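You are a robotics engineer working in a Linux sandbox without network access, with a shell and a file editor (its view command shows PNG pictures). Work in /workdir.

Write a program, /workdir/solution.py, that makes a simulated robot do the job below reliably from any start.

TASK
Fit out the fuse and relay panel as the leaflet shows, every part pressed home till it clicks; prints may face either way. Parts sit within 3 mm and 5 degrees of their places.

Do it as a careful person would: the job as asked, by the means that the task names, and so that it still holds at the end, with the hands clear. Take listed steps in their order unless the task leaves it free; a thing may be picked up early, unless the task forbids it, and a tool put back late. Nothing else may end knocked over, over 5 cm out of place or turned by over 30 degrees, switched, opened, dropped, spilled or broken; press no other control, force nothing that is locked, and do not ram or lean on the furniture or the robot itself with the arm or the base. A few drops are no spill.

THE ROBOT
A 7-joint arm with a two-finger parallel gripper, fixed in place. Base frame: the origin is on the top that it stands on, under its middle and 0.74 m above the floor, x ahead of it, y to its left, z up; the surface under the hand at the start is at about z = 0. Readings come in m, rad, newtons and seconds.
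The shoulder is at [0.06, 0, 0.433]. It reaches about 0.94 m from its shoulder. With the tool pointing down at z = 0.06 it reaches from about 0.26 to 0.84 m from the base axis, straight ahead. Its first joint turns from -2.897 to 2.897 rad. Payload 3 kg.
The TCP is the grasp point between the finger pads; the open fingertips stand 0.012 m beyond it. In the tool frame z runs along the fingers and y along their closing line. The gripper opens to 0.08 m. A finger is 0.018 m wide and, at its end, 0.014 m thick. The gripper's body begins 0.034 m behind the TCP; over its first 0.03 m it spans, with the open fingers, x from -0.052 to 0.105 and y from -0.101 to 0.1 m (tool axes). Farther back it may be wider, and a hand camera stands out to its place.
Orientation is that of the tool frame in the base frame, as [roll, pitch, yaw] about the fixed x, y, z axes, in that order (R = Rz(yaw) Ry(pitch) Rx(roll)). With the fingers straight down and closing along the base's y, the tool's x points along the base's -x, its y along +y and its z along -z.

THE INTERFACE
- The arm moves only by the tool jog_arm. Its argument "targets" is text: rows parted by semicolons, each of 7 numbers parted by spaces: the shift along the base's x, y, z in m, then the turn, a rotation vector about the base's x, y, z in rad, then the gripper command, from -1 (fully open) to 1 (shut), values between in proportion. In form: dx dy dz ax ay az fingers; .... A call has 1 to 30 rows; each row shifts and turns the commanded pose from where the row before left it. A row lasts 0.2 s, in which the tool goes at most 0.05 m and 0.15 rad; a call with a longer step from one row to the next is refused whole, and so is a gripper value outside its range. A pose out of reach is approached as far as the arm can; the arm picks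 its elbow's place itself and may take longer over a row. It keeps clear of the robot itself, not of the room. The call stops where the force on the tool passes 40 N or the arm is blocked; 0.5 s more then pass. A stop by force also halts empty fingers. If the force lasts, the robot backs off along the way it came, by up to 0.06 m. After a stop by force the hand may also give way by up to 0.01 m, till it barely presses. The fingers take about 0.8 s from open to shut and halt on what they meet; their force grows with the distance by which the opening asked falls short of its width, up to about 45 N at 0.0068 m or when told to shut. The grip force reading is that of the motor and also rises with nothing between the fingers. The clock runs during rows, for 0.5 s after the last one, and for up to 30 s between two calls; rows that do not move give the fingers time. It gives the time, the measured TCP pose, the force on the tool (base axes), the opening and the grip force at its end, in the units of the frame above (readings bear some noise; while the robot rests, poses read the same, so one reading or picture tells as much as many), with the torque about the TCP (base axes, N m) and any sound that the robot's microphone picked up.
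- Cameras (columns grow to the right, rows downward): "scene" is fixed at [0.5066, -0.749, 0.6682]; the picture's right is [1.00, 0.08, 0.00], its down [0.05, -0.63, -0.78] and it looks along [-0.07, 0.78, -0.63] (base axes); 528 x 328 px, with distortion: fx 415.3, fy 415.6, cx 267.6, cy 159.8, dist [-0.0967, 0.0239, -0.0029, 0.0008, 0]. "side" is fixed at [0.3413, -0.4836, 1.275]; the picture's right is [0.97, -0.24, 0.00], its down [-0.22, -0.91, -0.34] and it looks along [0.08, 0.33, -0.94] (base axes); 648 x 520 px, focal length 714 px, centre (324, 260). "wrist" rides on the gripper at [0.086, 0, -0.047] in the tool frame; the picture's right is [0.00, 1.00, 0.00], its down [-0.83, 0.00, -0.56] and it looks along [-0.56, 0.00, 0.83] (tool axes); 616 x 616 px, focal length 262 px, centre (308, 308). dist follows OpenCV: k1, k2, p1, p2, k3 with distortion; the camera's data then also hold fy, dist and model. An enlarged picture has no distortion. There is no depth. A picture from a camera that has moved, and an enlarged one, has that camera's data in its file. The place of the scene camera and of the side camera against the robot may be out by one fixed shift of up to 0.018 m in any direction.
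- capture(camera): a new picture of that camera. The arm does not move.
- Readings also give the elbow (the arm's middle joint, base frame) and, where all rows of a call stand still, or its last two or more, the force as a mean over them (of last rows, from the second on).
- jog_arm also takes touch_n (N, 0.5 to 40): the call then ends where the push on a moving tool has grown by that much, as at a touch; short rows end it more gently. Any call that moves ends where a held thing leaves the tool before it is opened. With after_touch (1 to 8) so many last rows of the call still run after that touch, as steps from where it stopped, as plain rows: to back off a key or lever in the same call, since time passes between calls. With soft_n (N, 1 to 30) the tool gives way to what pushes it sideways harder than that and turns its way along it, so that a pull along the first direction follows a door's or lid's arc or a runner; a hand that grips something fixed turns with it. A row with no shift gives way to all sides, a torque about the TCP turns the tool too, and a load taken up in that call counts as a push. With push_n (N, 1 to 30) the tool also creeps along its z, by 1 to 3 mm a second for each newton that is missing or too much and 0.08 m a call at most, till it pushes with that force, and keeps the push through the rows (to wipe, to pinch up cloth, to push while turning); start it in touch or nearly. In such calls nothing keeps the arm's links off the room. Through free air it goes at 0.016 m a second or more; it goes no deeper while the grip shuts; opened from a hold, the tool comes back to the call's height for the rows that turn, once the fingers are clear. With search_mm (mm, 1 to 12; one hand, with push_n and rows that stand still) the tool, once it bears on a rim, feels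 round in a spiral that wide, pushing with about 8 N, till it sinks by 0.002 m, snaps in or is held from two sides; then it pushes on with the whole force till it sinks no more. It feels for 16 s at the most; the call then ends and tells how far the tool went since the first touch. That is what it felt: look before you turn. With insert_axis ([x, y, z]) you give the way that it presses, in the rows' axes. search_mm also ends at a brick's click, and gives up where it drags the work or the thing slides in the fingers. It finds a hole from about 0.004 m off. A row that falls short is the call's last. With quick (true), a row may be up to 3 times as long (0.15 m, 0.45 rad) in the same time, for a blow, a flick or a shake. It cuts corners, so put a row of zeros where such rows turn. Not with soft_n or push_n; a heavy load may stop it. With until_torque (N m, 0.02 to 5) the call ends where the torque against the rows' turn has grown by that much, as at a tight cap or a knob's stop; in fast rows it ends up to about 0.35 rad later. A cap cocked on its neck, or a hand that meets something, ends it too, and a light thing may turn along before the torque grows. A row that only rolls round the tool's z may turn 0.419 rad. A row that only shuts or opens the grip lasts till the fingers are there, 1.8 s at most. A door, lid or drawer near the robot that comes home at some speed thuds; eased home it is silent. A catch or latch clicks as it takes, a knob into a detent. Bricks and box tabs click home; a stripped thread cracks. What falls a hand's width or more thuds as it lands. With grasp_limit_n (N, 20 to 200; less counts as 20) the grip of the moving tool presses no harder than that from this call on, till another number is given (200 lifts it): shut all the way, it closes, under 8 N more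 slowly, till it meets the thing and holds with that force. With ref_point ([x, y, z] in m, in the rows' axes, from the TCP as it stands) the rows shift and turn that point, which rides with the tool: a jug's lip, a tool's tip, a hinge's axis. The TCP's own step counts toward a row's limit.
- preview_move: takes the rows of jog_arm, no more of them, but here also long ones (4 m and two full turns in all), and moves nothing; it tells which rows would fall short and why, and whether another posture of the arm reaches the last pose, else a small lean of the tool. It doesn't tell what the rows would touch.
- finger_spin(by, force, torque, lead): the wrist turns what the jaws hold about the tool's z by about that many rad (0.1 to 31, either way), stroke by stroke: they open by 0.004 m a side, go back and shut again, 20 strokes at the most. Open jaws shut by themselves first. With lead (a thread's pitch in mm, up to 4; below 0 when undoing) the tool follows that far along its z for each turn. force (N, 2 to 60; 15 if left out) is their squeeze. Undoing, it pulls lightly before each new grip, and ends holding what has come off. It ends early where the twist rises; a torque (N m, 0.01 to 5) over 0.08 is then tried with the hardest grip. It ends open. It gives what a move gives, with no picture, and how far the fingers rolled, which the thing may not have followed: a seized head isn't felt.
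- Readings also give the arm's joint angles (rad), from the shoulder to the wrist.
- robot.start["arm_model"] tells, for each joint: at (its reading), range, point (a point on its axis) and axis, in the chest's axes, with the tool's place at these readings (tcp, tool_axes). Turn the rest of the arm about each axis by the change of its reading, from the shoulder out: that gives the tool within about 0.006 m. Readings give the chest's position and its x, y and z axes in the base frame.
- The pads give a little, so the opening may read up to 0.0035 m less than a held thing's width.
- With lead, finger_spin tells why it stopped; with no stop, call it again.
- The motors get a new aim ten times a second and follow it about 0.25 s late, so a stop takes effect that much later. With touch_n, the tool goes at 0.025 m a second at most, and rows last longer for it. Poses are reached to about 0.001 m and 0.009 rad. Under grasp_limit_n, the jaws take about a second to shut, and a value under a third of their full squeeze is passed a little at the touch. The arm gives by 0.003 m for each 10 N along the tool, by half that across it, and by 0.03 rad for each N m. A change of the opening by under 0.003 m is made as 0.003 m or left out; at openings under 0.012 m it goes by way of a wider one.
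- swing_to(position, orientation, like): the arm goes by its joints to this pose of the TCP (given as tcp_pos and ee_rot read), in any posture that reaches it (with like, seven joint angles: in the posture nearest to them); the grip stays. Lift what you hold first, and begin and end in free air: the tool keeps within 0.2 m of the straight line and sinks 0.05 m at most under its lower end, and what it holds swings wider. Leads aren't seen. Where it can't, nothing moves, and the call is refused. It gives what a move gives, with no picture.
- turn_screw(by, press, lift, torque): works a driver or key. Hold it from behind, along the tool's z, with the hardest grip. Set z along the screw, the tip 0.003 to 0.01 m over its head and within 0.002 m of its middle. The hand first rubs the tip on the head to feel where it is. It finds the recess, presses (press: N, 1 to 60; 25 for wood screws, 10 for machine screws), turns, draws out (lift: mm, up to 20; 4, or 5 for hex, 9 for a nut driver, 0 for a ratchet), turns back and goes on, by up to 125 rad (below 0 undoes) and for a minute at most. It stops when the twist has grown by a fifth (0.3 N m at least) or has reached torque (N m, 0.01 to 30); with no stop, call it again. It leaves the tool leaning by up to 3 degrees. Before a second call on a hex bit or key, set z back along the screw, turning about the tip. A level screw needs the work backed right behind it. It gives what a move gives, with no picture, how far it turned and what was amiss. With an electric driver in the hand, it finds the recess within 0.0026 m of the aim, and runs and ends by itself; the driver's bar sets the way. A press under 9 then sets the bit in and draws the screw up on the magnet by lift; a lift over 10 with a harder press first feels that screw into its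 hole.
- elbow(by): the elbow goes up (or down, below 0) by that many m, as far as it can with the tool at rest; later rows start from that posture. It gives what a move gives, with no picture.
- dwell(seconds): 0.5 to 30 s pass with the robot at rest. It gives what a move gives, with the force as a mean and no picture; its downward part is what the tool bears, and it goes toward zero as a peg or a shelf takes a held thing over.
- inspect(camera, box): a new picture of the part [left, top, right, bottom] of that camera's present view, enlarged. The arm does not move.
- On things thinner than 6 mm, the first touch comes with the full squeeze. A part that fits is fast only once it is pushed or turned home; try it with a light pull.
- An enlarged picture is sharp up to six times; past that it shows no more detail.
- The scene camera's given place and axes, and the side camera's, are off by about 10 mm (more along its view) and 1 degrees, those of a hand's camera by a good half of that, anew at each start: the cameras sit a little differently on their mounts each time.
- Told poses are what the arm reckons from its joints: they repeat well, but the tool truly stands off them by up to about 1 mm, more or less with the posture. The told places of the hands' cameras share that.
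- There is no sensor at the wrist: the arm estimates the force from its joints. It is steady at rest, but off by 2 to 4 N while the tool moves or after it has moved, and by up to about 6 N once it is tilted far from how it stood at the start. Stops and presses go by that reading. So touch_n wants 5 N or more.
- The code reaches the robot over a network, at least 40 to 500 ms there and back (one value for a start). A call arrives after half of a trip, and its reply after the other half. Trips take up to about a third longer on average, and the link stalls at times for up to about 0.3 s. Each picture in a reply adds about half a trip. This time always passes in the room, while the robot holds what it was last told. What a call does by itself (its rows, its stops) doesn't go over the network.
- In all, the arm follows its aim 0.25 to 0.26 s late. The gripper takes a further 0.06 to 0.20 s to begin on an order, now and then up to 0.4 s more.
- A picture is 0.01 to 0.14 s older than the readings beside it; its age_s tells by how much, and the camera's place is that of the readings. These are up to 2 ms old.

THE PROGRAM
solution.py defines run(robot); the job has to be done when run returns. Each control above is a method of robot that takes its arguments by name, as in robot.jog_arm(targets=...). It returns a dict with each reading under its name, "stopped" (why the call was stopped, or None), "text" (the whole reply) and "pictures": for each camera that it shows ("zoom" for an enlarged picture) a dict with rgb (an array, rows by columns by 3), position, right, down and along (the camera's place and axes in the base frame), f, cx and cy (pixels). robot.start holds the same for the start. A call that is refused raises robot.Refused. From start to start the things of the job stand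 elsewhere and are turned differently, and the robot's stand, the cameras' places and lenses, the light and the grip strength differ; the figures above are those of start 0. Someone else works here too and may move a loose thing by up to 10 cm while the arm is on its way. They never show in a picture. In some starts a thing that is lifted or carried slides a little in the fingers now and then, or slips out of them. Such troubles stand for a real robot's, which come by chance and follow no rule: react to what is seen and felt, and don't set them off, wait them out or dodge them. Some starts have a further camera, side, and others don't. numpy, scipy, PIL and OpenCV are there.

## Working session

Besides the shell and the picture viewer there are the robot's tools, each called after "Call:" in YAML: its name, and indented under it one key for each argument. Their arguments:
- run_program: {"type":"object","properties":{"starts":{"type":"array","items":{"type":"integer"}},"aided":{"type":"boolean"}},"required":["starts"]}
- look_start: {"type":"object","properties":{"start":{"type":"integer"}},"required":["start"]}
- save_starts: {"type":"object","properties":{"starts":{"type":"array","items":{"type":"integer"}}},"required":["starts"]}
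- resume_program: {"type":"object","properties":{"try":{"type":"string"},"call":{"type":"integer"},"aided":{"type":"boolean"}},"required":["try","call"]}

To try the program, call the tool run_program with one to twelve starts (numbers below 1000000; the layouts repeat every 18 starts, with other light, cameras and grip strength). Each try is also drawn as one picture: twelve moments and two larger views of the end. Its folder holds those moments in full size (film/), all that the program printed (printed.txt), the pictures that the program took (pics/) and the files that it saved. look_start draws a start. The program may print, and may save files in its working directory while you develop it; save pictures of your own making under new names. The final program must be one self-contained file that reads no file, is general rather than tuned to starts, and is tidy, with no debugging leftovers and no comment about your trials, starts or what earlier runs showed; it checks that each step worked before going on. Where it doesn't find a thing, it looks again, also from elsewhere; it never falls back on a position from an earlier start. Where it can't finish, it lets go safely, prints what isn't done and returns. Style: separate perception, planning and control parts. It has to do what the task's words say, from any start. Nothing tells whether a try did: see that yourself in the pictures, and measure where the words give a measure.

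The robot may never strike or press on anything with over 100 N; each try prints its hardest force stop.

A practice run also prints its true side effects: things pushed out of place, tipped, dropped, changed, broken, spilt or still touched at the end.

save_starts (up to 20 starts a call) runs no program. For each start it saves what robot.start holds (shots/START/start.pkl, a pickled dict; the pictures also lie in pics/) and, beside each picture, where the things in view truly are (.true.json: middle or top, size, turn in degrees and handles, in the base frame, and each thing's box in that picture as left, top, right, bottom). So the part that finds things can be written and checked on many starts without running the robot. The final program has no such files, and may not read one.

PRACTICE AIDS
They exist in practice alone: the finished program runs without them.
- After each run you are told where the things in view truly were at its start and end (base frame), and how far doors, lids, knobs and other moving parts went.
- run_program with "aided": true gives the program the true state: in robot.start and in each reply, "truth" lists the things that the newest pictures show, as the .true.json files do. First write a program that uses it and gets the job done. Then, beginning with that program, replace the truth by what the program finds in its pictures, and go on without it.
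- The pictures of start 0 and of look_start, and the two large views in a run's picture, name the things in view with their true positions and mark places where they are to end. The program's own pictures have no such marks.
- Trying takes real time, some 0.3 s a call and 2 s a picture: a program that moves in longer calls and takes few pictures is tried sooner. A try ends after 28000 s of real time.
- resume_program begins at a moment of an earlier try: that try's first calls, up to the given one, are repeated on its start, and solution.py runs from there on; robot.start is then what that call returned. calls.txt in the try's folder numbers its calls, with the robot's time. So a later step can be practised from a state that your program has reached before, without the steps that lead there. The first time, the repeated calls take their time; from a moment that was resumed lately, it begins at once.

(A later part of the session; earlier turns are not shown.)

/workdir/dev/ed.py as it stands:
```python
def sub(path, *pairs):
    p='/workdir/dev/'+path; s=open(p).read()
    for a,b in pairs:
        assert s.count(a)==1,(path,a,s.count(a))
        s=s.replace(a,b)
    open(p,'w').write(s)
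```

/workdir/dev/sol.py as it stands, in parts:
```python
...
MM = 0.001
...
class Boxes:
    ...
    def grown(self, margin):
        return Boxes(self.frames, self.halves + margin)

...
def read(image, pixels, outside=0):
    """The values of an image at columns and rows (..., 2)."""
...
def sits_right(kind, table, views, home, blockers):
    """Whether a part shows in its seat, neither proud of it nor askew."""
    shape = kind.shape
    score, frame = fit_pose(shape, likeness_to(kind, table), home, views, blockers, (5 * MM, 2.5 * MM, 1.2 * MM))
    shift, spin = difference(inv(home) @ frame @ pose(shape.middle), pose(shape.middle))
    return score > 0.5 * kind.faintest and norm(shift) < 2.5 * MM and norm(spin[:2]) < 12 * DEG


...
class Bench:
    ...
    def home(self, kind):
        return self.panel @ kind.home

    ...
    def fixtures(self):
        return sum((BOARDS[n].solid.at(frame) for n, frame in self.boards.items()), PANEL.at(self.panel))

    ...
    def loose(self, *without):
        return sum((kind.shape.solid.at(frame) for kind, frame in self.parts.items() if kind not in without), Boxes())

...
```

```bash
cd /workdir/dev; cat src/80_handling.py
```

```text
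# ======================================================================================
# Control: handling the parts
# ======================================================================================

def holds_part(shape, local, opening):
    """Whether an opening of the fingers goes with a part held in this way, by its pins or by its body."""
    closing = np.abs(local[:3, 1])
    give = 3.8 * MM if shape is BUNG else 2.3 * MM
    return shape.size @ closing - give < opening < np.ptp(shape.corners @ closing) + 0.9 * MM


class Fitter:
    """Takes the parts, lays them ready where need be, starts them in their places and presses them home."""

    def __init__(self, robot):
        self.driver, self.arm = Driver(robot), Arm(robot.start)
        self.scout = Scout(self.driver, self.arm)
        self.bench = self.scout.bench
        self.carried = None

    def planner(self):
        return Planner(self.arm, self.bench, self.driver.joints)

    def install(self, kind):
        """Fits one part, beginning anew from a look at it whenever a step fails."""
        self.bench.shunned, failures, misses = [], 0, 0
        for attempt in range(24):
            self.scout.find(kind)
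            try:
                hold = self.planner().fit(kind, fussy=attempt < 5) if len(self.bench.shunned) < 3 else None
                if hold is None:
                    self.make_ready(kind)
                    continue
                self.take(kind, hold)
                clicks = self.driver.clicks
                self.start(kind, hold, fussy=failures < 2)
                self.press(kind, clicks)
                self.bench.parts[kind] = self.bench.home(kind)
                self.bench.fitted.append(kind)
                return
            except Trouble as trouble:
                self.put_back()
                failures, misses = failures + 1, misses + 1 if isinstance(trouble, Miss) else 0
                if failures == 14:
                    raise
                if failures % 5 == 0:
                    self.bench.shunned = []
                if misses % 4 == 3:
                    self.scout.doubt(kind)
        raise Trouble(f'the {kind.name} could not be laid ready')

    def make_ready(self, kind):
        """Takes a part to where it can be fitted from, or else clears away one that is in the way."""
        if self.shift(kind, (0, 15)):
            return
        for other in self.planner().hindrances(kind):
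            self.scout.find(other)
            if self.shift(other, (0, 15, 30)):
                return
        if not self.shift(kind, (30, 45)):
            raise Miss(f'there is no room to take the {kind.name}')

    def shift(self, kind, skews):
        """Carries or slides a part to a better spot; tells whether there was a way to."""
        planner = self.planner()
        if len(self.bench.shunned) < 2:
            hold = planner.move(kind, skews) or planner.drag(kind)
        else:
            hold = planner.drag(kind) or planner.move(kind, skews)
        if hold is None:
            return False
        if hold.slide is None:
            self.take(kind, hold)
            self.set_down(kind, hold, hold.leave)
        else:
            self.slide(kind, hold)
        self.bench.parts[kind], self.bench.shunned = hold.rest, []
        return True

    def come_over(self, kind, hold):
        """Brings the hand over a part, and corrects the hold by a last look at it."""
        driver, scout, bench, way = self.driver, self.scout, self.bench, hold.take
        bench.shunned.append(way.tool)
        driver.grip(hold.opening)
        scout.travel(way.hover, way.joints, bench.obstacles())
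        try:
            if not driver.glide(pose(way.back * 0.045) @ way.tool, 0.012):
                raise Miss(f'the hand was stopped over the {kind.name}')
            correction = scout.sight(kind)
        except Trouble:
            driver.withdraw(way)
            raise
        bench.parts[kind] = correction @ bench.parts[kind]
        return correction

    def slide(self, kind, hold):
        """Presses the shut fingertips on a part and draws it along, until they are there or sink off it."""
        driver, way = self.driver, hold.take
        place = middle(kind.shape, self.bench.parts[kind])
        tool = pose(apply(self.come_over(kind, hold), place[None])[0] - place) @ way.tool
        if not driver.touch(raised(tool, 4 * MM), raised(tool, -4 * MM)):
            driver.withdraw(way)
            raise Miss(f'the fingers did not meet the {kind.name}')
        pressed = raised(driver.aim, -2.5 * MM)
        for leg in np.array_split(hold.slide, len(hold.slide) // 2):
            if not driver.follow(*[(pose(shift) @ pressed, 5.1 * MM) for shift in leg]) or (
                    driver.tool[2, 3] < pressed[2, 3] + 0.5 * MM):
                hold.rest = pose(leg[0] - hold.slide[-1] - 0.6 * (leg[-1] - leg[0])) @ hold.rest
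                hover = pose(way.back * HOVER) @ driver.aim
                return driver.withdraw(Approach(driver.aim, hover, driver.joints, 0))
        driver.withdraw(hold.leave)

    def take(self, kind, hold):
        """Grips a part and lifts it."""
        driver, way = self.driver, hold.take
        way.tool = self.come_over(kind, hold) @ way.tool
        try:
            way.tool = self.reach_down(kind, way)
            driver.grip(0, limit=20 if kind.shape is COVER or abs(hold.local[2, 1]) > 0.5 else 200)
            if not holds_part(kind.shape, hold.local, driver.opening):
                raise Miss(f'the fingers did not close on the {kind.name}')
        except Trouble:
            self.let_go(hold.opening, way)
            raise
        shift, spin = difference(inv(way.tool) @ driver.tool, np.eye(4))
        hold.local = nudged(hold.local, [shift[0], 0, shift[2], 0, spin[1], 0])
        hold.held, self.carried = driver.opening, (kind, hold)
        self.scout.load = kind.shape.solid.at(inv(hold.local))
        driver.withdraw(way)
        self.check_grip()

    def reach_down(self, kind, way):
        """Brings the fingers round a part; tips that go close to its floor feel for it.

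        Gives the pose meant for the tool, with the height of the floor as it was felt.
        """
        driver, tool = self.driver, way.tool
        gap = fingers(0).at(tool).corners()[..., 2].min() - underside(kind.shape, self.bench.parts[kind])
        beyond = (gap + 4 * MM) / way.back[2] if gap < 2 * MM else 0
        if driver.touch(pose(way.back * 5 * MM) @ tool, pose(-way.back * beyond) @ tool):
            rounding = 0.35 * MM * abs(np.sin(2 * lean_of(tool)))
            early = driver.tool[2, 3] - tool[2, 3] + gap + rounding
            if not beyond or early > 2.5 * MM:
                raise Miss(f'the fingers met something beside the {kind.name}')
            return raised(tool, early)
        if beyond:
            driver.glide(tool)
        return tool

    def check_grip(self):
        kind, hold = self.carried
        if abs(self.driver.opening - hold.held) > 2.5 * MM:
            raise Trouble(f'the {kind.name} slipped')

    def put_back(self):
        """Lays what the hand still holds where it was taken, or else right below."""
        driver = self.driver
        for attempt in range(4):
            if self.carried is None:
                return
            kind, hold = self.carried
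            driver.glide(driver.aim)
            hold.held = driver.opening
            if hold.held < 2 * MM:
                self.carried, self.scout.load = None, Boxes()
            elif attempt < 3:
                with contextlib.suppress(Trouble):
                    self.set_down(kind, hold, hold.take)
            else:
                below = Approach(raised(driver.aim, -driver.aim[2, 3]), driver.aim, driver.joints, 0)
                driver.glide(below.tool, 5 * MM, touch_n=6)
                self.let_go(hold.opening, below)

    def set_down(self, kind, hold, way):
        """Lowers the part in the hand along a way until it rests, and lets it go."""
        self.scout.travel(way.hover, way.joints, self.bench.obstacles(kind))
        self.check_grip()
        if self.driver.glide(pose(way.back * 0.035) @ way.tool, 0.015):
            self.driver.touch(pose(way.back * 4 * MM) @ way.tool, raised(way.tool, -3 * MM))
        self.let_go(hold.opening, way)

    def let_go(self, opening, way):
        """Opens the fingers, wider if their tips come down round a socket as they part, and backs out."""
        self.driver.grip(opening)
        if self.driver.opening > opening + 0.5 * MM:
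            self.driver.grip(self.driver.opening + 3 * MM)
        self.carried, self.scout.load = None, Boxes()
        self.driver.withdraw(way)

    def start(self, kind, hold, fussy):
        """Starts the part in the hand in its place, and lets it go; if fussy, not one that seems to have slid."""
        driver, scout, way = self.driver, self.scout, hold.leave
        scout.travel(way.hover, way.joints, self.bench.obstacles(kind))
        self.check_grip()
        goal = scout.sight_panel() @ hold.goal
        try:
            if not driver.glide(raised(goal @ hold.local, 0.04), 0.015):
                raise Trouble('the hand was stopped over the panel')
            self.check_grip()
            if fussy and scout.has_slid(kind, hold.local):
                raise Trouble(f'the {kind.name} slid in the fingers')
            self.enter(kind, raised(goal @ hold.local, kind.proud - kind.parting))
            if kind.parting < kind.proud:
                self.push_on(goal @ hold.local)
        except Trouble:
            driver.withdraw(way)
            raise
        self.bench.parts[kind] = goal
        self.let_go(hold.width + LET_GO, way)

    def enter(self, kind, tool):
        """Pushes the part in the hand down into its socket, feeling round for it where it bears on the rim."""
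        driver, depth = self.driver, kind.entry - kind.proud

        def left():
            return driver.tool[2, 3] - tool[2, 3]

        driver.feel(raised(tool, depth + 2.5 * MM), raised(tool, -3.5 * MM), 16)
        for attempt in range(4):
            self.check_grip()
            if norm(driver.tool[:2, 3] - tool[:2, 3]) > 4.3 * MM:
                break
            if left() < (min(2.2 * MM, depth - 1.8 * MM) if attempt else 1.3 * MM):
                return
            if attempt == 3 or left() > depth + 4 * MM:
                break
            driver.search(2.5 + 0.5 * attempt)
            driver.feel(driver.aim, raised(driver.aim, -3.5 * MM - left()), 16)
        raise Trouble(f'the {kind.name} would not go in')

    def push_on(self, tool):
        """Pushes a started part in the hand on toward its home, harder each time, until it clicks."""
        driver, clicks = self.driver, self.driver.clicks
        aside = (driver.tool[:3, 3] - tool[:3, 3]) * [1, 1, 0]
        for depth in (3, 5, 7):
            driver.feel(driver.aim, pose(aside + depth * MM * (0.5 * tool[:3, 2] * [1, 1, 0] - Z)) @ tool, 30)
            if driver.clicks > clicks or driver.tool[2, 3] < tool[2, 3]:
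                return

    def press(self, kind, clicks):
        """Presses a part that has been started until it is home; clicks tells how many were heard before that.

        The arm gives like a spring, so the depth that it is sent to sets the force.
        """
        driver, bench = self.driver, self.bench
        way = self.planner().press(kind)
        if way is None:
            raise Trouble(f'there is no room to press the {kind.name}')
        driver.grip(0)
        self.scout.travel(way.hover, way.joints, bench.obstacles())
        driver.glide(raised(way.tool, 0.03), 0.02)
        near, home = raised(way.tool, kind.entry + 2 * MM), False
        for depth in (6, 8, 10, 10, 10):
            stopped = driver.feel(near, raised(way.tool, -MM * (5 if driver.clicks > clicks else depth)), 36)
            near, (*aside, left) = driver.aim, driver.tool[:3, 3] - way.tool[:3, 3]
            seated = left < 2 * MM if driver.clicks > clicks else depth == 10 and left < 0 and norm(aside) < 2 * MM
            home = seated and not stopped and left > -3 * MM
            if home or left < -3 * MM:
                break
        driver.withdraw(way)
        if not home:
            raise Trouble(f'the {kind.name} did not go home')

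    def review(self):
        """Looks the fitted parts over. One that is off its seat is pressed again, and counts as loose if it stays so."""
        for kind in self.scout.astray(self.bench.on_show()):
            with contextlib.suppress(Trouble):
                self.press(kind, -1)
            if self.scout.astray([kind]):
                self.bench.fitted.remove(kind)

    def stand_clear(self):
        self.put_back()
        self.driver.glide(raised(self.driver.aim, max(0.25 - self.driver.tool[2, 3], 0)))
```

```bash
cd /workdir/dev; cat src/75_looking.py src/90_job.py src/40_bench.py
```

```text
# ======================================================================================
# Control: getting about and looking
# ======================================================================================

UNEXPLORED = Boxes.spanning((200, 1300, -1300, 1300, 0, 285), (0, 200, 280, 1300, 0, 285),
                            (0, 200, -1300, -220, 0, 285))
NEAR, FAR = (0.26, 0, -0.26), (0.5, 0.25, 0, -0.25, -0.5)
SIDES = ((0.45, -0.35), (-0.45, -0.35), (0, 0.05)), ((0.5, 0.15), (0, -0.6), (-0.5, 0.15))


class Scout:
    """Takes the hand round the bench and keeps the knowledge of it up to date."""

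    def __init__(self, driver, arm):
        self.driver, self.arm = driver, arm
        self.bench = Bench(spot_panel([View(picture) for picture in driver.reply['pictures'].values()]))
        self.load = Boxes()
        self.options, self.scores, self.blanks = {}, {}, {kind: [] for kind in KIT}

    def hand(self):
        return PALM + fingers(self.driver.opening) + self.load

    def travel(self, goal, joints, obstacles):
        """Goes to a posture in short swings, none of which ends with the wrist straight.

        A part in the hand keeps near the straight way if it can, so that it would fall on the bench.
        A leg that the arm will not swing is followed with the tool.
        """
        driver, arm = self.driver, self.arm
        strays = (0.1, 0.16, np.inf) if len(self.load) else (np.inf,)
        routes = (arm.route(driver.joints, joints, self.hand(), obstacles, margin, stray)
                  for stray in strays for margin in (0.025, 0.02, 0.015))
        stops = next(filter(None, routes), None)
        if stops is None:
            arm.refused.append(joints)
            raise Trouble('there is no clear way')
        for stop, tool in zip(stops, [*arm.tools(stops)[:-1], goal]):
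            for step in steps_between(driver.joints, stop, 1.0)[:-1]:
                if not straight_wrist(step):
                    driver.swing(arm.tools(step)[0], step)
            if not driver.swing(tool, stop):
                between = arm.tools(steps_between(driver.joints, stop, 0.15))[:-1]
                if not driver.follow(*[(one, 0.025) for one in (*between, tool)]):
                    arm.refused.append(joints)
                    raise Trouble('the arm did not get through')

    def visit(self, place, toward, distance, obstacles, roll=None, blockers=Boxes()):
        """Brings the camera to look at a place; tells whether it got there."""
        blockers = self.bench.screens() + blockers
        goals, costs = lookouts(place, unit(toward), distance, self.driver.mount.true(), blockers, roll)
        for _ in range(3):
            choice = best_posture(self.arm, goals, costs, self.hand(), obstacles, self.driver.joints)
            if choice is None:
                break
            try:
                self.travel(*choice, obstacles)
                return True
            except Trouble:
                costs = costs + 3 * (norm(goals[:, :3] - choice[0][:3], axis=(1, 2)) < 1)
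        return False

    def mask(self, views, boxes=Boxes(), margin=0.003):
        for view in views:
            view.hide((fingers(view.opening) + PALM[:2]).grown(margin).at(view.tool) + boxes)

    def survey(self):
        """Finds the panel, the leaflet, the boards and the parts."""
        driver, bench = self.driver, self.bench
        driver.glide(pose(Z * max(0.36 - driver.tool[2, 3], 0)) @ driver.aim)
        self.orient_panel()
        wide, tiles = self.sweep(NEAR, -0.16, Z, bench.room() + STAND + UNEXPLORED)
        self.place_leaflet(wide, 0.02)
        self.calibrate()
        self.place_leaflet(wide, 0.003)
        self.take_stock(tiles, NEAR)

    def orient_panel(self):
        """Tells the panel's front from its back by its labels, looking again until they show."""
        driver, bench = self.driver, self.bench
        for roll in (None, 0, np.pi / 2, -np.pi / 2):
            if self.visit(bench.place(0, 0), Z, 0.43, STAND + UNEXPLORED, roll):
                yaws = np.concatenate([np.arange(-8, 9, 2), np.arange(172, 189, 2)]) * DEG
                panel, score = align_labels(driver.zoom(bench.place(0, 0), 0.17), bench.panel, 0.05, yaws)
                if score > 0.42:
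                    bench.panel = panel
                    return
                bench.panel = spot_panel([driver.look()])
        raise Trouble('the panel was not found')

    def sweep(self, columns, front, toward, obstacles):
        """Wide pictures from over the bench, along its back and its front, and enlarged ones that tile it."""
        wide, tiles = [], []
        for x, y in [(x, 0.06) for x in columns] + [(x, front) for x in columns[::-1]]:
            if self.visit(self.bench.place(x, y), toward, 0.42, obstacles):
                wide.append(self.driver.look())
                for dx, dy in itertools.product((-0.1, 0.1), repeat=2):
                    tiles.append(self.driver.zoom(self.bench.place(x + dx, y + dy), 0.125))
        if len(wide) < 3:
            raise Trouble('the bench could not be looked over')
        return wide, tiles

    def place_leaflet(self, wide, margin):
        bench = self.bench
        self.mask(wide, STAND.grown(margin), margin)
        bench.table = table_tone(wide, bench.panel)
        bench.leaflet = find_leaflet(wide, bench.panel, bench.table)

    def calibrate(self):
        """Looks at the panel's labels from all sides to learn how the camera sits on the hand."""
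        bench = self.bench
        middle_of_deck = bench.place(0, -0.015, DECK)
        low_things = Boxes.spanning((-550, 550, -350, 350, 0, 50)).at(bench.panel)
        obstacles = bench.room() + STAND + bench.screens().grown(0.02)[len(STAND):] + low_things
        inward = heading(self.arm.shoulder - middle_of_deck)
        views = []
        for twist in (0, 0.7, -0.7):
            for x, y, distance, roll in ((0, 0, 0.19, 0), (0.6, -0.2, 0.2, 1.6), (0, -0.65, 0.3, 1.0),
                                         (0, -0.1, 0.33, -0.5), (-0.6, -0.2, 0.2, -1.6), (0, -0.6, 0.18, -2.5)):
                toward = bench.panel[:3, :3] @ [x, y, 1]
                if self.visit(middle_of_deck, toward, distance, obstacles, inward + roll + twist):
                    views.append(self.driver.zoom(middle_of_deck, 0.11))
            panel, misfit = calibrate(views, bench.panel, self.driver.mount)
            if misfit < 0.2 * MM:
                bench.panel = panel
                return
        raise Trouble('the camera could not be calibrated')

    def take_stock(self, tiles, columns, lost=None):
        """Finds the boards, and the poses that each loose part may have.

        Faint parts are also sought right by the panel, and a lost one on top of the panel and of other parts.
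        """
        bench = self.bench
        screens, fitted = bench.screens().grown(0.003), bench.cleared().loose().grown(MM)
        self.mask(tiles, screens + fitted + PANEL.at(bench.panel).grown(-2 * MM))
        bench.boards = find_boards(tiles, bench.panel, bench.table)

        def search(kind, zone, halves, under=Boxes()):
            solid = bench.fixtures() + under
            self.options[kind] += candidates(kind, bench.table, tiles, zone, halves, solid, bench.credence)

        self.options = {kind: [] for kind in bench.missing()}
        for kind in self.options:
            search(kind, bench.panel @ pose(-Y * 0.055), (max(columns) + 0.19, 0.375))
        found = self.choose()
        faint = [kind for kind in self.options if kind not in found or found[kind][0] < 0.3]
        self.mask(tiles, screens + fitted)
        for kind in faint:
            search(kind, bench.panel, (0.125, 0.075))
        if lost in faint:
            search(lost, raised(bench.panel, DECK), (0.125, 0.075))
            self.mask(tiles, screens)
            for perch in bench.perches(lost):
                search(lost, *perch)
        self.choose()

    def choose(self):
        """Takes the loose parts to lie at the likeliest of their poses, other than where they were sought in vain."""
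        found = assign({kind: [(score, frame) for score, frame in ranked(fits)
                               if all(norm(middle(kind.shape, frame) - blank) > 0.012 for blank in self.blanks[kind])]
                        for kind, fits in self.options.items()})
        self.bench.parts = {**self.bench.cleared().parts, **{kind: frame for kind, (_, frame) in found.items()}}
        return found

    def find(self, kind):
        """Makes sure where a part lies, and looks the bench over again if it is not where it was."""
        bench = self.bench
        if self.examine(kind, kind.faintest):
            return
        front, outward = Z - 0.35 * bench.panel[:3, 1], Z + 0.35 * unit(bench.place(0, 0) * [1, 1, 0])
        for columns, toward, care in ((NEAR, Z, 1.3), (NEAR, front, 1.15), (FAR, Z, 1.15),
                                      (NEAR, outward, 1), (FAR, front, 0.8)):
            if care <= 1:
                self.blanks[kind].clear()
            if self.seek(kind, columns, toward, care * kind.faintest):
                return
        raise Trouble(f'the {kind.name} was not found')

    def seek(self, kind, columns, toward, bar):
        """Looks the bench over, and examines the likeliest places of a part until its score at one passes a bar."""
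        bench = self.bench
        self.driver.grip(0.08)
        self.take_stock(self.sweep(columns, -0.22, toward, bench.obstacles())[1], columns, kind)
        for _ in range(3):
            if self.examine(kind, bar):
                return True
            if kind in bench.parts:
                self.blanks[kind].append(middle(kind.shape, bench.parts[kind]))
                self.choose()
        return False

    def doubt(self, kind):
        """Looks the bench over for something that is more like a part than what has passed for it."""
        frame = self.bench.parts[kind]
        self.blanks[kind] = [middle(kind.shape, frame)]
        if not self.seek(kind, NEAR, Z, 1.15 * self.scores[kind]):
            self.blanks[kind] = []
            self.choose()
            self.bench.parts[kind] = frame

    def close_views(self, place, radius, sides, blockers=Boxes()):
        """Enlarged pictures of a ball round a place, from those of some sides that the camera can get to."""
        bench = self.bench
        views = [self.driver.zoom(place, radius) for x, y in sides
                 if self.visit(place, bench.panel[:3, :3] @ [x, y, 1], 0.22, bench.obstacles(), blockers=blockers)]
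        self.mask(views)
        return views

    def examine(self, kind, bar):
        """Looks at a part closely from three sides, and from three more if unsure; tells whether it passes a bar."""
        bench, shape, frame = self.bench, kind.shape, self.bench.parts.get(kind)
        if frame is None:
            return False
        views, others = [], bench.fixtures() + bench.loose(kind)
        blockers = (others + bench.screens()).grown(-MM)
        for sides in SIDES:
            place = middle(shape, frame)
            views += self.close_views(place, 0.042 + 0.45 * shape.size.max(), sides, others)
            floor = bench.floor_under(kind, place)
            score, frame = pinpoint(kind, bench.table, views, frame, floor, blockers, bench.credence)
            sure = score > 1.4 * kind.faintest and norm(middle(shape, frame) - place) < 0.025
            if sure or score < 0.6 * kind.faintest:
                break
        if score < bar:
            return False
        self.scores[kind] = score
        bench.parts[kind] = settled(kind, bench.table, views, (score, frame), floor + np.array([0, 0.008]), blockers)
        return True

    def astray(self, kinds):
        """Those of some fitted parts that are not seen to sit right, either from three sides or from three others."""
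        bench = self.bench
        for sides in SIDES:
            if kinds:
                places = np.array([middle(kind.shape, bench.home(kind)) for kind in kinds])
                centre = (places.min(axis=0) + places.max(axis=0)) / 2
                radius = max(norm(place - centre) + 0.5 * kind.shape.size.max() for kind, place in zip(kinds, places))
                views = self.close_views(centre, radius + 0.025, sides)
                kinds = [kind for kind in kinds if views and not sits_right(
                    kind, bench.table, views, bench.home(kind), (bench.fixtures() + bench.loose(kind)).grown(-0.5 * MM))]
        return kinds

    def sight(self, kind):
        """The small level move that takes a part from where it is thought to lie to where the camera sees it."""
        bench, shape, frame = self.bench, kind.shape, self.bench.parts[kind]
        view = self.driver.zoom(middle(shape, frame), 0.012 + 0.6 * shape.size.max())
        self.mask([view], margin=MM)
        blockers = (bench.fixtures() + bench.loose(kind)).grown(-MM)
        score, seen = refit(kind, bench.table, [view], frame, blockers, (3 * MM, 1.5 * MM, 1.2 * MM))
        shift, spin = difference(seen @ pose(shape.middle), frame @ pose(shape.middle))
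        if score < 0.5 * kind.faintest or norm(shift) > 3 * MM:
            raise Miss(f'the {kind.name} is not where it was')
        place = middle(shape, frame)
        return pose(place + shift * [1, 1, 0]) @ turn(Z * spin[2]) @ pose(-place)

    def has_slid(self, kind, local):
        """Whether the part in the hand is seen to sit otherwise than it was taken."""
        size = kind.shape.size.max()
        view = self.driver.zoom(middle(kind.shape, self.driver.tool @ inv(local)), 0.015 + 0.6 * size)
        self.mask([view], margin=0.3 * MM)
        shift, spin = slide_in_hand(kind, self.bench.table, view, local)
        return abs(shift[2]) > 1.2 * MM + 0.04 * size or norm(spin) > 16 * DEG

    def sight_panel(self):
        """The small move that takes the panel from where it is thought to stand to where the camera sees it."""
        bench = self.bench
        view = self.driver.zoom(bench.place(0, -0.015, DECK), 0.11)
        panel = sight_panel(view, bench.panel, bench.fixtures() + bench.cleared().loose() + self.hand().at(view.tool))
        return np.eye(4) if panel is None else panel @ inv(bench.panel)
# ======================================================================================
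# The job
# ======================================================================================

def fit_out(fitter):
    """Works through the leaflet, and once more for what was left out; the cover stays off while a fuse is missing."""
    fitter.scout.survey()
    setbacks = dict.fromkeys(KIT, 0)
    for _ in range(2 * len(KIT)):
        missing = fitter.bench.missing()
        due = [kind for kind in missing if kind.shape is not COVER or missing[0].shape is not FUSE]
        kind = min(due, key=setbacks.get, default=None)
        if kind is None or setbacks[kind] == 2:
            return
        try:
            fitter.install(kind)
            fitter.review()
        except (Trouble, ValueError, LookupError) as trouble:
            print(f'The {kind.name} is left out for now: {trouble}.')
            setbacks[kind] += 1
            fitter.stand_clear()


def run(robot):
    fitter = Fitter(robot)
    try:
        fit_out(fitter)
    except (Trouble, ValueError, LookupError, robot.Refused) as trouble:
        print(f'The work had to stop: {trouble}.')
    fitter.stand_clear()
    missing = [kind.name for kind in fitter.bench.missing()]
    print('Not fitted: ' + ', '.join(missing) + '.' if missing else 'Every part is pressed home.')
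# ======================================================================================
# What is known of the bench
# ======================================================================================

class Bench:
    """Where things stand, in the base frame."""

    def __init__(self, panel):
        self.panel = panel
        self.table = None
        self.leaflet = None
        self.boards = {}
        self.parts = {}
        self.fitted = []
        self.shunned = []

    def cleared(self):
        """The same bench without the loose parts."""
        bench = copy.copy(self)
        bench.parts = {kind: self.parts[kind] for kind in self.fitted}
        return bench

    def missing(self):
        return [kind for kind in KIT if kind not in self.fitted]

    def on_show(self):
        """The fitted parts that are not under the cover."""
        covered = COVER in [kind.shape for kind in self.fitted]
        return [kind for kind in self.fitted if not (covered and kind.shape is FUSE)]

    def place(self, x, y, z=0.0):
        return apply(self.panel, np.array([[x, y, z]]))[0]

    def home(self, kind):
        return self.panel @ kind.home

    def depth(self):
        """How far behind the panel the bench may be used: as far as the leaflet's prop."""
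        return 0.3 if self.leaflet is None else apply(inv(self.panel), self.leaflet[None, :3, 3])[0, 1] + 0.19

    def screens(self):
        """The things that stand high enough to hide parts."""
        return STAND + (Boxes() if self.leaflet is None else LEAFLET.at(self.leaflet))

    def fixtures(self):
        return sum((BOARDS[n].solid.at(frame) for n, frame in self.boards.items()), PANEL.at(self.panel))

    def credence(self, shape, frame):
        """How far a part's pose can be believed: within the working room, and not sunk into something solid."""
        solid = sum((BOARDS[n].solid.at(at) for n, at in self.boards.items()), PANEL[:2].at(self.panel))
        solid += self.room()[1:] + (Boxes() if shape is COVER else self.cleared().loose())
        gap = min(underside(shape, frame) - self.panel[2, 3], solid.clearance(shape.body, frame[None])[0])
        return commonness(shape, frame) / (1 + (max(-gap - 3 * MM, 0) / (4 * MM)) ** 2)

    def floor_under(self, kind, place):
        """The height of the top, the panel's deck or the other part on which a part lies with its middle at a place."""
        on_deck = place[2] > DECK and PANEL.at(self.panel).distances(place).min() < 0.03
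        enter, leave = self.loose(kind).crossings(place[None], -Z[None])
        return max([self.panel[2, 3] + DECK * on_deck, *(place[2] - enter[(enter < leave) & (enter > 0)])])

    def perches(self, kind):
        """The tops of other parts that a part may have fallen on: a level frame, its half sides, the part below."""
        for other, frame in self.parts.items():
            if other is not kind and other.shape not in (FUSE, BUNG):
                below = other.shape.body.at(frame)
                corners = below.corners()[0]
                yield pose([*corners.mean(axis=0)[:2], corners[:, 2].max()]), np.ptp(corners, axis=0)[:2] / 2, below

    def loose(self, *without):
        return sum((kind.shape.solid.at(frame) for kind, frame in self.parts.items() if kind not in without), Boxes())

    def room(self):
        """The top, and what the arm keeps out of: the back, the space over it and the unsurveyed corners."""
        back = self.depth() / MM
        return Boxes.spanning((-2000, 2000, -2000, 2000, -100, 0), (-2000, 2000, back, 1000, -100, 1500),
                              (-2000, 2000, back - 150, 1000, 560, 1500),
                              (-2000, -445, 262, 1000, -100, 230), (445, 2000, 262, 1000, -100, 230)).at(self.panel)

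    def obstacles(self, *without):
        return self.room() + self.screens() + self.fixtures() + self.loose(*without)
```

```bash
cd /workdir/dev; cat src/36_survey.py src/20_kit.py; cat ed.py brief.py
```

```text
# ======================================================================================
# Perception: the survey of the bench
# ======================================================================================

FAINT = 0.04
LEVEL = (0.05, 0.05, 0.001, 0.002, 0.002, 0.2)


def table_tone(views, panel):
    seen = [tones.reshape(-1, 3) for _, tones in level_tones(views, Grid(panel @ pose(-Y * 0.08), 0.4, 0.2, 0.005))]
    return np.nanmedian(np.concatenate(seen), axis=0)


def find_leaflet(views, panel, table):
    """The leaflet stands behind the panel: a wide stretch without the table's hue."""
    grid = Grid(panel @ pose((0, 0.22, 0)), 0.5, 0.14, 0.004)
    paper = level_evidence(views, grid, Strangeness(table))[..., 2]

    def pattern(x, y):
        return [region((np.abs(x) < 0.2) & (y > 0) & (y < 0.03))
                - region((np.abs(x) < 0.2) & (y < 0) & (y > -0.03))
                - 0.5 * region((np.abs(np.abs(x) - 0.24) < 0.02) & (np.abs(y - 0.01) < 0.01))]

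    frame, score = best_match(grid, [paper], pattern, 0.27, np.arange(-30, 31, 2) * DEG)
    if score < 0.3:
        return None
    return fit_pose(PAGE, Strangeness(table), frame, views, Boxes(), (0.025, 0.012, 0.005), LEVEL)[1]


def holder_contrast(board, frame, views, grey):
    """By how much more edges show on a board's holders than between them."""
    grid = Grid(frame @ pose(Z * board.size[2]), 0.08, 0.065, 0.0015)
    edges = norm(level_evidence(views, grid, grey)[..., :2], axis=2)
    away = board.solid[1:].at(frame).distances(grid.points).min(axis=2)
    return edges[away < 0.001].mean() - edges[away > 0.005].mean()


def find_boards(views, panel, table):
    """The poses of the two boards that the parts came on."""
    grey = Likeness(GREY, table)
    fits = []
    for _, rough in face_matches(BOARDS[0].size, grey, views, panel, (0.45, 0.32), 0.008, 0.004, 6):
        rough[2, 3] = panel[2, 3]
        if norm(rough[:2, 3] - panel[:2, 3]) > 0.12:
            for (n, board), yaw in itertools.product(enumerate(BOARDS), (0, np.pi)):
                score, frame = fit_pose(board, grey, rough @ turn(Z * yaw), views, Boxes(), (0.01, 0.004), LEVEL)
                fits.append((score + holder_contrast(board, frame, views, grey), frame, n))
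    boards = {}
    for score, frame, n in ranked(fits):
        if score > 0.4 and n not in boards and all(norm(frame[:2, 3] - at[:2, 3]) > 0.12 for at in boards.values()):
            boards[n] = frame
    return boards


def hue_spots(kind, likeness, views, zone, halves, count):
    """The middles of the most marked patches of a part's hue and size."""
    grid = Grid(pose(Z * (0.6 * kind.shape.size.min() + 0.004)) @ zone, *halves, 0.002)
    total = np.zeros(grid.points.shape[:2] + (2,), np.float32)
    for window, tones in level_tones(views, grid):
        hue = likeness(tones)
        total[window] += np.dstack([np.nan_to_num(hue), np.isfinite(hue)])
    hue, size = total[..., 0] / np.maximum(total[..., 1], 1), kind.shape.size.max() / grid.step
    patches = blur(hue, 0.22 * size) - blur(hue, 0.7 * size)
    peaks = np.argwhere((patches == ndimage.maximum_filter(patches, int(size))) & (patches > 0.02))
    peaks = peaks[np.argsort(-patches[tuple(peaks.T)])][:count]
    return grid.place(peaks[:, ::-1]) * [1, 1, 0] + Z * zone[2, 3]


def candidates(kind, table, views, zone, halves, fixtures, credence):
    """Poses within a zone at which a part may lie, best first, with their scores."""
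    shape, likeness = kind.shape, likeness_to(kind, table)
    step = np.clip(shape.size.max() / 15, 1.0 * MM, 2.2 * MM)
    floors = zone[2, 3] + np.array([0, 0.008])
    if (likeness.vivid or shape is FUSE) and min(halves) > 0.04:
        reach = [0.008 + 0.2 * shape.size.max()] * 2
        rough = [pair for spot in hue_spots(kind, likeness, views, zone, halves, 4 if likeness.vivid else 20)
                 for pair in rough_poses(shape, likeness, views, pose(spot), reach, floors, step, 2)]
    else:
        rough = rough_poses(shape, likeness, views, zone, halves, floors, step, 25 if min(halves) > 0.04 else 3)
    rough = [(score, frame) for score, frame in ranked(rough)
             if fixtures.clearance(shape.body, frame[None])[0] > -0.0085
             and not likeness.rules_out(shape, frame, views)]
    fits = []
    for score, frame in rough[:8 if likeness.vivid else 16]:
        fit, frame = best(fit_pose(shape, likeness, moved(shape, frame, [0, 0, 0, *spin]), views, fixtures.grown(-MM),
                                   (6 * MM, 3 * MM)) for spin in reversals(shape, frame))
        afloat = np.clip(min(underside(shape, frame), fixtures.clearance(shape.solid, frame[None])[0]), 0, 1)
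        fits.append((fit * score * credence(shape, raised(frame, 2 * MM)) / (1 + (afloat / 0.01) ** 2), frame))
    return fits


def assign(options):
    """For each kind one of its scored poses, or none: the likeliest choice in which no two overlap."""
    beam = [(1.0, {})]
    for kind, fits in sorted(options.items(), key=lambda item: -item[0].shape.size.prod()):
        frames, grown = np.array([frame for _, frame in fits]).reshape(-1, 4, 4), []
        for total, chosen in beam:
            taken = sum((other.shape.body.at(frame) for other, (_, frame) in chosen.items()), Boxes())
            free = np.flatnonzero(taken.clearance(kind.shape.body, frames) > -2.5 * MM)
            grown += [(total * fits[n][0], {**chosen, kind: fits[n]}) for n in free[:3]] + [(total * FAINT, chosen)]
        beam = sorted(grown, key=lambda state: -state[0])[:40]
    return beam[0][1]


def pinpoint(kind, table, views, guess, floor, blockers, credence):
    """The best fit of a part in close pictures of the place where it is thought to lie."""
    shape, likeness = kind.shape, likeness_to(kind, table)
    step = np.clip(shape.size.max() / 25, 0.7 * MM, 2 * MM)
    rough = rough_poses(shape, likeness, views, pose(middle(shape, guess)), [0.04 if shape is COVER else 0.016] * 2,
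                        floor + np.array([0, 0.008]), step, 2)
    seeds = [guess] + [frame for _, frame in rough if credence(shape, frame) > 0.2][:3]
    if shape is not COVER:
        return locate(shape, likeness, seeds, views, blockers, credence)
    seeds += [guess @ pose(X * shift) for shift in np.arange(-60, 61, 8) * MM]
    score, frame = locate(shape, likeness, seeds, views, blockers, credence)
    return score, lid_side(views, frame)


def lid_side(views, frame):
    """The pose of a cover that lies flat, turned over if need be: its lid is paler and bluer than its clear walls."""
    over = moved(COVER, frame, [0, 0, 0, np.pi, 0, 0])
    upright, upturned = (frame, over) if frame[2, 2] > 0 else (over, frame)
    face = Grid(np.eye(4), *(COVER.size[:2] / 2 - 2 * MM), MM).points.reshape(-1, 3)
    leads, weights = [], []
    for view in views:
        eye, tints = apply(inv(upright), view.eye[None])[0], []
        for own, other in ((COVER.size[2], 0), (0, COVER.size[2])):
            points = face + Z * own
            beyond = points + (eye - points) * (other - own) / (eye[2] - own)
            alone = np.any(np.abs(beyond[:, :2]) > COVER.size[:2] / 2 + MM, axis=1)
            tint = view.tones(view.project(apply(upright, points)), 1) @ [0.5, -1, 1]
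            tints.append(tint[alone & np.isfinite(tint)])
        if min(map(len, tints)) > 50:
            leads.append(np.median(tints[0]) - np.median(tints[1]))
            weights.append(min(map(len, tints)))
    if upright[2, 2] < 0.8 or not leads:
        return frame
    return upright if np.average(leads, weights=weights) > 0.03 else upturned


def settled(kind, table, views, fit, floors, blockers):
    """The pose of a fitted part: flat on one of the floors, if that explains the pictures about as well."""
    shape, (score, frame) = kind.shape, fit
    frame = squared(shape, frame)
    flat = laid(shape, frame, min(floors, key=lambda floor: abs(floor - underside(shape, frame))))
    tilt = norm(difference(flat, frame)[1])
    if tilt > 10 * DEG or abs(middle(shape, flat)[2] - middle(shape, frame)[2]) > 3 * MM:
        return frame
    flat_score, refitted = refit(kind, table, views, flat, blockers, (2 * MM, 1.2 * MM, 1.2 * MM))
    if flat_score < 0.85 * score and tilt * norm(shape.size) > 2.6 * MM:
        return frame
    return laid(shape, refitted, underside(shape, flat))


def refit(kind, table, views, frame, blockers, reaches):
    """The fit of a part that may have shifted and turned on its floor."""
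    up = np.abs(frame[2, :3])
    give = np.concatenate([(3 - 2.8 * up) * MM, 0.004 + 0.1 * up])
    return fit_pose(kind.shape, likeness_to(kind, table), frame, views, blockers, reaches, give)


def sits_right(kind, table, views, home, blockers):
    """Whether a part shows in its seat, neither proud of it nor askew."""
    shape = kind.shape
    score, frame = fit_pose(shape, likeness_to(kind, table), home, views, blockers, (5 * MM, 2.5 * MM, 1.2 * MM))
    shift, spin = difference(inv(home) @ frame @ pose(shape.middle), pose(shape.middle))
    return score > 0.5 * kind.faintest and norm(shift) < 2.5 * MM and norm(spin[:2]) < 12 * DEG


def slide_in_hand(kind, table, view, local):
    """How far a part has shifted and turned between the fingers, in its own axes."""
    across, centre = np.abs(local[:3, 1]), pose(kind.shape.middle)
    give = np.concatenate([(3 - 2.9 * across) * MM, 0.004 + 0.12 * across])
    _, frame = fit_pose(kind.shape, likeness_to(kind, table), view.tool @ inv(local), [view], Boxes(),
                        (5 * MM, 2.5 * MM, 1.2 * MM, 0.8 * MM), give)
    return difference(local @ inv(view.tool) @ frame @ centre, centre)
# ======================================================================================
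# The kit. The panel's frame lies on the table under its middle; x runs along the fuse
# row toward the test port and y toward the relay row.
# ======================================================================================

DECK = 35 * MM

# The white words on the panel: where their ink is centred, and its spread along x and y.
LABELS = np.array([
    (-72.45, 11.56, 5.34, 1.16), (-33.93, 11.46, 4.31, 1.04), (5.98, 8.34, 5.76, 1.11),
    (58.80, 10.49, 8.08, 1.17), (51.65, -33.05, 5.50, 1.23), (78.74, -33.81, 3.96, 1.22),
    (-73.12, -46.43, 2.54, 1.98), (-54.18, -45.81, 2.00, 2.09), (-35.21, -46.12, 2.53, 2.07),
    (-16.29, -46.25, 2.66, 2.05), (2.89, -46.25, 2.86, 2.03), (21.67, -46.18, 2.96, 2.00)]) * MM

PANEL = Boxes.spanning(
    (-111.5, 111.5, -62, 62, 0, 8), (-93.7, 93.7, -51.8, 51.8, 0, 35), (-82.5, 31.5, -36, -10, 0, 37.3),
    (-87, -57, 15, 41, 0, 45.5), (-49, -19, 15, 41, 0, 45.5), (-10, 22, 12, 44, 0, 45.5),
    (33, 85, 14, 42, 0, 45.5), (40, 64, -29.5, -10.5, 0, 45.5),
    (94, 110, -42, 58, 0, 22), (56, 100, 50, 67, 0, 28),
    *[(x - 5, x + 5, y - 5, y + 5, 0, 13) for x in (-104, 104) for y in (-54, 54)])

# The leaflet's frame lies under the middle of its foot.
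PAGE = Shape([apply(turn(-X * 29 * DEG), cuboid(421, 2, 3, 304, y=1))], (), 12 * MM)
LEAFLET = Boxes.spanning((-213, 213, -2, 170, 0, 306)).at(turn(-X * 29 * DEG))

BOARDS = [Shape([cuboid(170, 140, 0, 8)] + [cuboid(*size, 7.5, height, *place) for size, place in holders], (), 6 * MM)
          for height, holders in (
              (17, [((11.5, 23.3), (x, y)) for x in (-55, 0, 55) for y in (-1, -45)]),
              (19, [((47.6, 23.6), (-40, 36)), ((27.6, 27.6), (50, 36)), ((15.5, 15.5), (8, 0)),
                    ((25.6, 21.6), (-55, -42)), ((19.6, 14.6), (0, -42)), ((25.6, 21.6), (55, -42))]))]


class Kind:
    """A part of the kit. Its frame lies where its pins leave it, with z toward its head.

    It meets its socket at the height entry over its home, and is well started at the height proud.
    There it is let go; only the bung, which would topple, stays in the fingers until it is home.
    A block may sink farther than that before it bears, taking the fingers with it.
    """

    def __init__(self, name, shape, hue, home, entry, proud, faintest):
        self.name, self.shape, self.hue, self.faintest = name, shape, np.array(hue), faintest
        self.entry, self.proud = entry * MM, proud * MM
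        self.parting = 0 if shape is BUNG else self.proud
        self.sinking = 0 if shape in (FUSE, COVER, BUNG) else 3 * MM
        self.home = flat_pose(home[0] * MM, home[1] * MM, home[3] * DEG, home[2] * MM)


def block(width, depth, height, blades, bevel=1.0):
    """A relay or the like, with blades at these places across its depth."""
    return Shape([bevelled(width, depth, 0, height, bevel)], [blade(6.3, 9, 0, y) for y in blades], 2.5 * MM)


FUSE = Shape([bevelled(19.1, 5, 9.7, 12.5, 0.5), bevelled(18.4, 4.2, 0, 10.2, 0.5)],
             [blade(5.3, 6.5, x, 0) for x in (-4.65, 4.65)], 1.6 * MM)
RELAY = block(24, 20, 28, (-4.8, 4.8))
BUNG = Shape([turned((8.5, 0), (8.5, 11.1), (7, 13.3)), turned((4.5, 0), (4.5, -6.5), (3.3, -8))], (), 1.5 * MM)
COVER = ClearBox([cuboid(121, 33, 0, 20)], (), 3 * MM)

# In the order of the leaflet's steps, the fuses of each step from the middle of the row outward,
# which leaves the leaning hand room. A hue is log(red / green) and log(blue / green), less the table's.
KIT = [
    Kind('20 A fuse', FUSE, (0.2, -2.0), (-35, -23, 36.2, 90), 7.6, 4, 0.28),
    Kind('10 A fuse', FUSE, (1.41, -0.01), (-54, -23, 36.2, 90), 7.6, 4, 0.28),
    Kind('5 A fuse', FUSE, (0.08, -0.16), (-73, -23, 36.2, 90), 7.6, 4, 0.28),
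    Kind('15 A fuse', FUSE, (-0.68, 0.84), (-16, -23, 36.2, 90), 7.6, 4, 0.28),
    Kind('7.5 A fuse', FUSE, (0.38, -0.35), (3, -23, 36.2, 90), 7.6, 4, 0.28),
    Kind('30 A fuse', FUSE, (-1.01, -0.49), (22, -23, 36.2, 90), 7.6, 4, 0.28),
    Kind('fuse cover', COVER, (-0.1, 0.12), (-25.5, -23, 35, 0), 14, 1, 0.055),
    Kind('starter relay', RELAY, (0.77, -0.97), (-72, 28, 35, 0), 10.5, 5, 0.2),
    Kind('lamp relay', RELAY, (-0.06, 0.14), (-34, 28, 35, 0), 10.5, 5, 0.13),
    Kind('flasher unit', block(26, 26, 34, (-5.8, 5.8), 1.5), (-0.02, 0.08), (6, 28, 35, 0), 10.5, 5, 0.13),
    Kind('ignition unit', block(46, 22, 42, (-4.6, 0, 4.6)), (-0.6, 0.81), (59, 28, 35, 0), 10.5, 5, 0.22),
    Kind('diode block', block(18, 13, 26, (-2.85, 2.85)), (-0.95, -0.47), (52, -20, 35, 0), 10.5, 5, 0.22),
    Kind('test port bung', BUNG, (1.2, 0.02), (79, -20, 35, 0), 8, 4, 0.25)]
GREY = np.array([-0.06, 0.14])


def middle(shape, frame):
    return frame[..., :3, :3] @ shape.middle + frame[..., :3, 3]


def moved(shape, frame, move):
    """A shape's pose after a move about its middle, in its own axes."""
    return nudged(frame @ pose(shape.middle), move) @ pose(-shape.middle)


def squared(shape, frame):
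    """The same pose, with a round part rolled so that its x is level."""
    return frame @ turn(Z * (heading(frame[2, :2]) - np.pi / 2)) if shape is BUNG else frame


def underside(shape, frame):
    return apply(frame, shape.corners)[:, 2].min()


def lowered(shape, frame, floor):
    return pose(Z * (floor - underside(shape, frame))) @ frame


def laid(shape, frame, floor):
    """The pose nearest to a given one at which a shape rests on a level floor."""
    frame = squared(shape, frame)
    up = frame[2, :3]
    face = np.sign(up) * (np.arange(3) == np.abs(up).argmax())
    if shape is FUSE and face[1]:
        face = face + 0.042 * Z
    return lowered(shape, moved(shape, frame, [0, 0, 0, *swing_between(face, up)]), floor)
def sub(path, *pairs):
    p='/workdir/dev/'+path; s=open(p).read()
    for a,b in pairs:
        assert s.count(a)==1,(path,a,s.count(a))
        s=s.replace(a,b)
    open(p,'w').write(s)
import sys,re,glob
def brief(run,only=None):
    out=[]
    for l in open(f'/workdir/runs/{run}/log.txt'):
        l=l.rstrip(); l=re.sub(r"(, )?'stops so far[^']*'(, )?",'',l)
        if l.endswith('[]') and 'missing' not in l: continue
        l=re.sub(r'^\[ *\d+ +\d+\] ','',l); l=re.sub(r' +',' ',l).replace('[ ','[').replace('-0. ','0 ').replace('. ',' ').replace('.]',']')
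        if only and not re.search(only,l): continue
        out.append(l[:170])
    return out
if __name__=='__main__':
    only=sys.argv[2] if len(sys.argv)>2 else None
    lo,hi=(int(sys.argv[3]),int(sys.argv[4])) if len(sys.argv)>4 else (0,10**9)
    for d in sorted(glob.glob('/workdir/runs/'+sys.argv[1])):
        print('==',d.split('/')[-1])
        for l in brief(d.split('/')[-1],only):
            m=re.match(r'#(\d+)',l)
            if m and not lo<=int(m.group(1))<=hi: continue
            print(l)
```

```bash
cd /workdir/dev; python3 - <<'E'
from ed import sub
sub('src/75_looking.py',("""                kinds = [kind for kind in kinds if views and not sits_right(
                    kind, bench.table, views, bench.home(kind), (bench.fixtures() + bench.loose(kind)).grown(-0.5 * MM))]
""","""                others = {kind: (bench.fixtures() + bench.loose(kind)).grown(-0.5 * MM) for kind in kinds}
                kinds = [kind for kind in kinds
                         if views and not sits_right(kind, bench.table, views, bench.home(kind), others[kind])]
"""))
sub('src/80_handling.py',('"""Looks the fitted parts over. One that is off its seat is pressed again, and counts as loose if it stays so."""','"""Looks the fitted parts over. One off its seat is pressed again, and counts as loose if it stays so."""'))
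E
python3 build.py tail.py; awk 'length>120{print FILENAME": "FNR": "$0}' sol.py; python3 -m pyflakes sol.py 2>/dev/null | head; python3 -c "import ast;ast.parse(open('/workdir/solution.py').read())"; free -m
```

```text
               total        used        free      shared  buff/cache   available
Mem:            3984         406        3142          13         704        3577
Swap:              0           0           0
```

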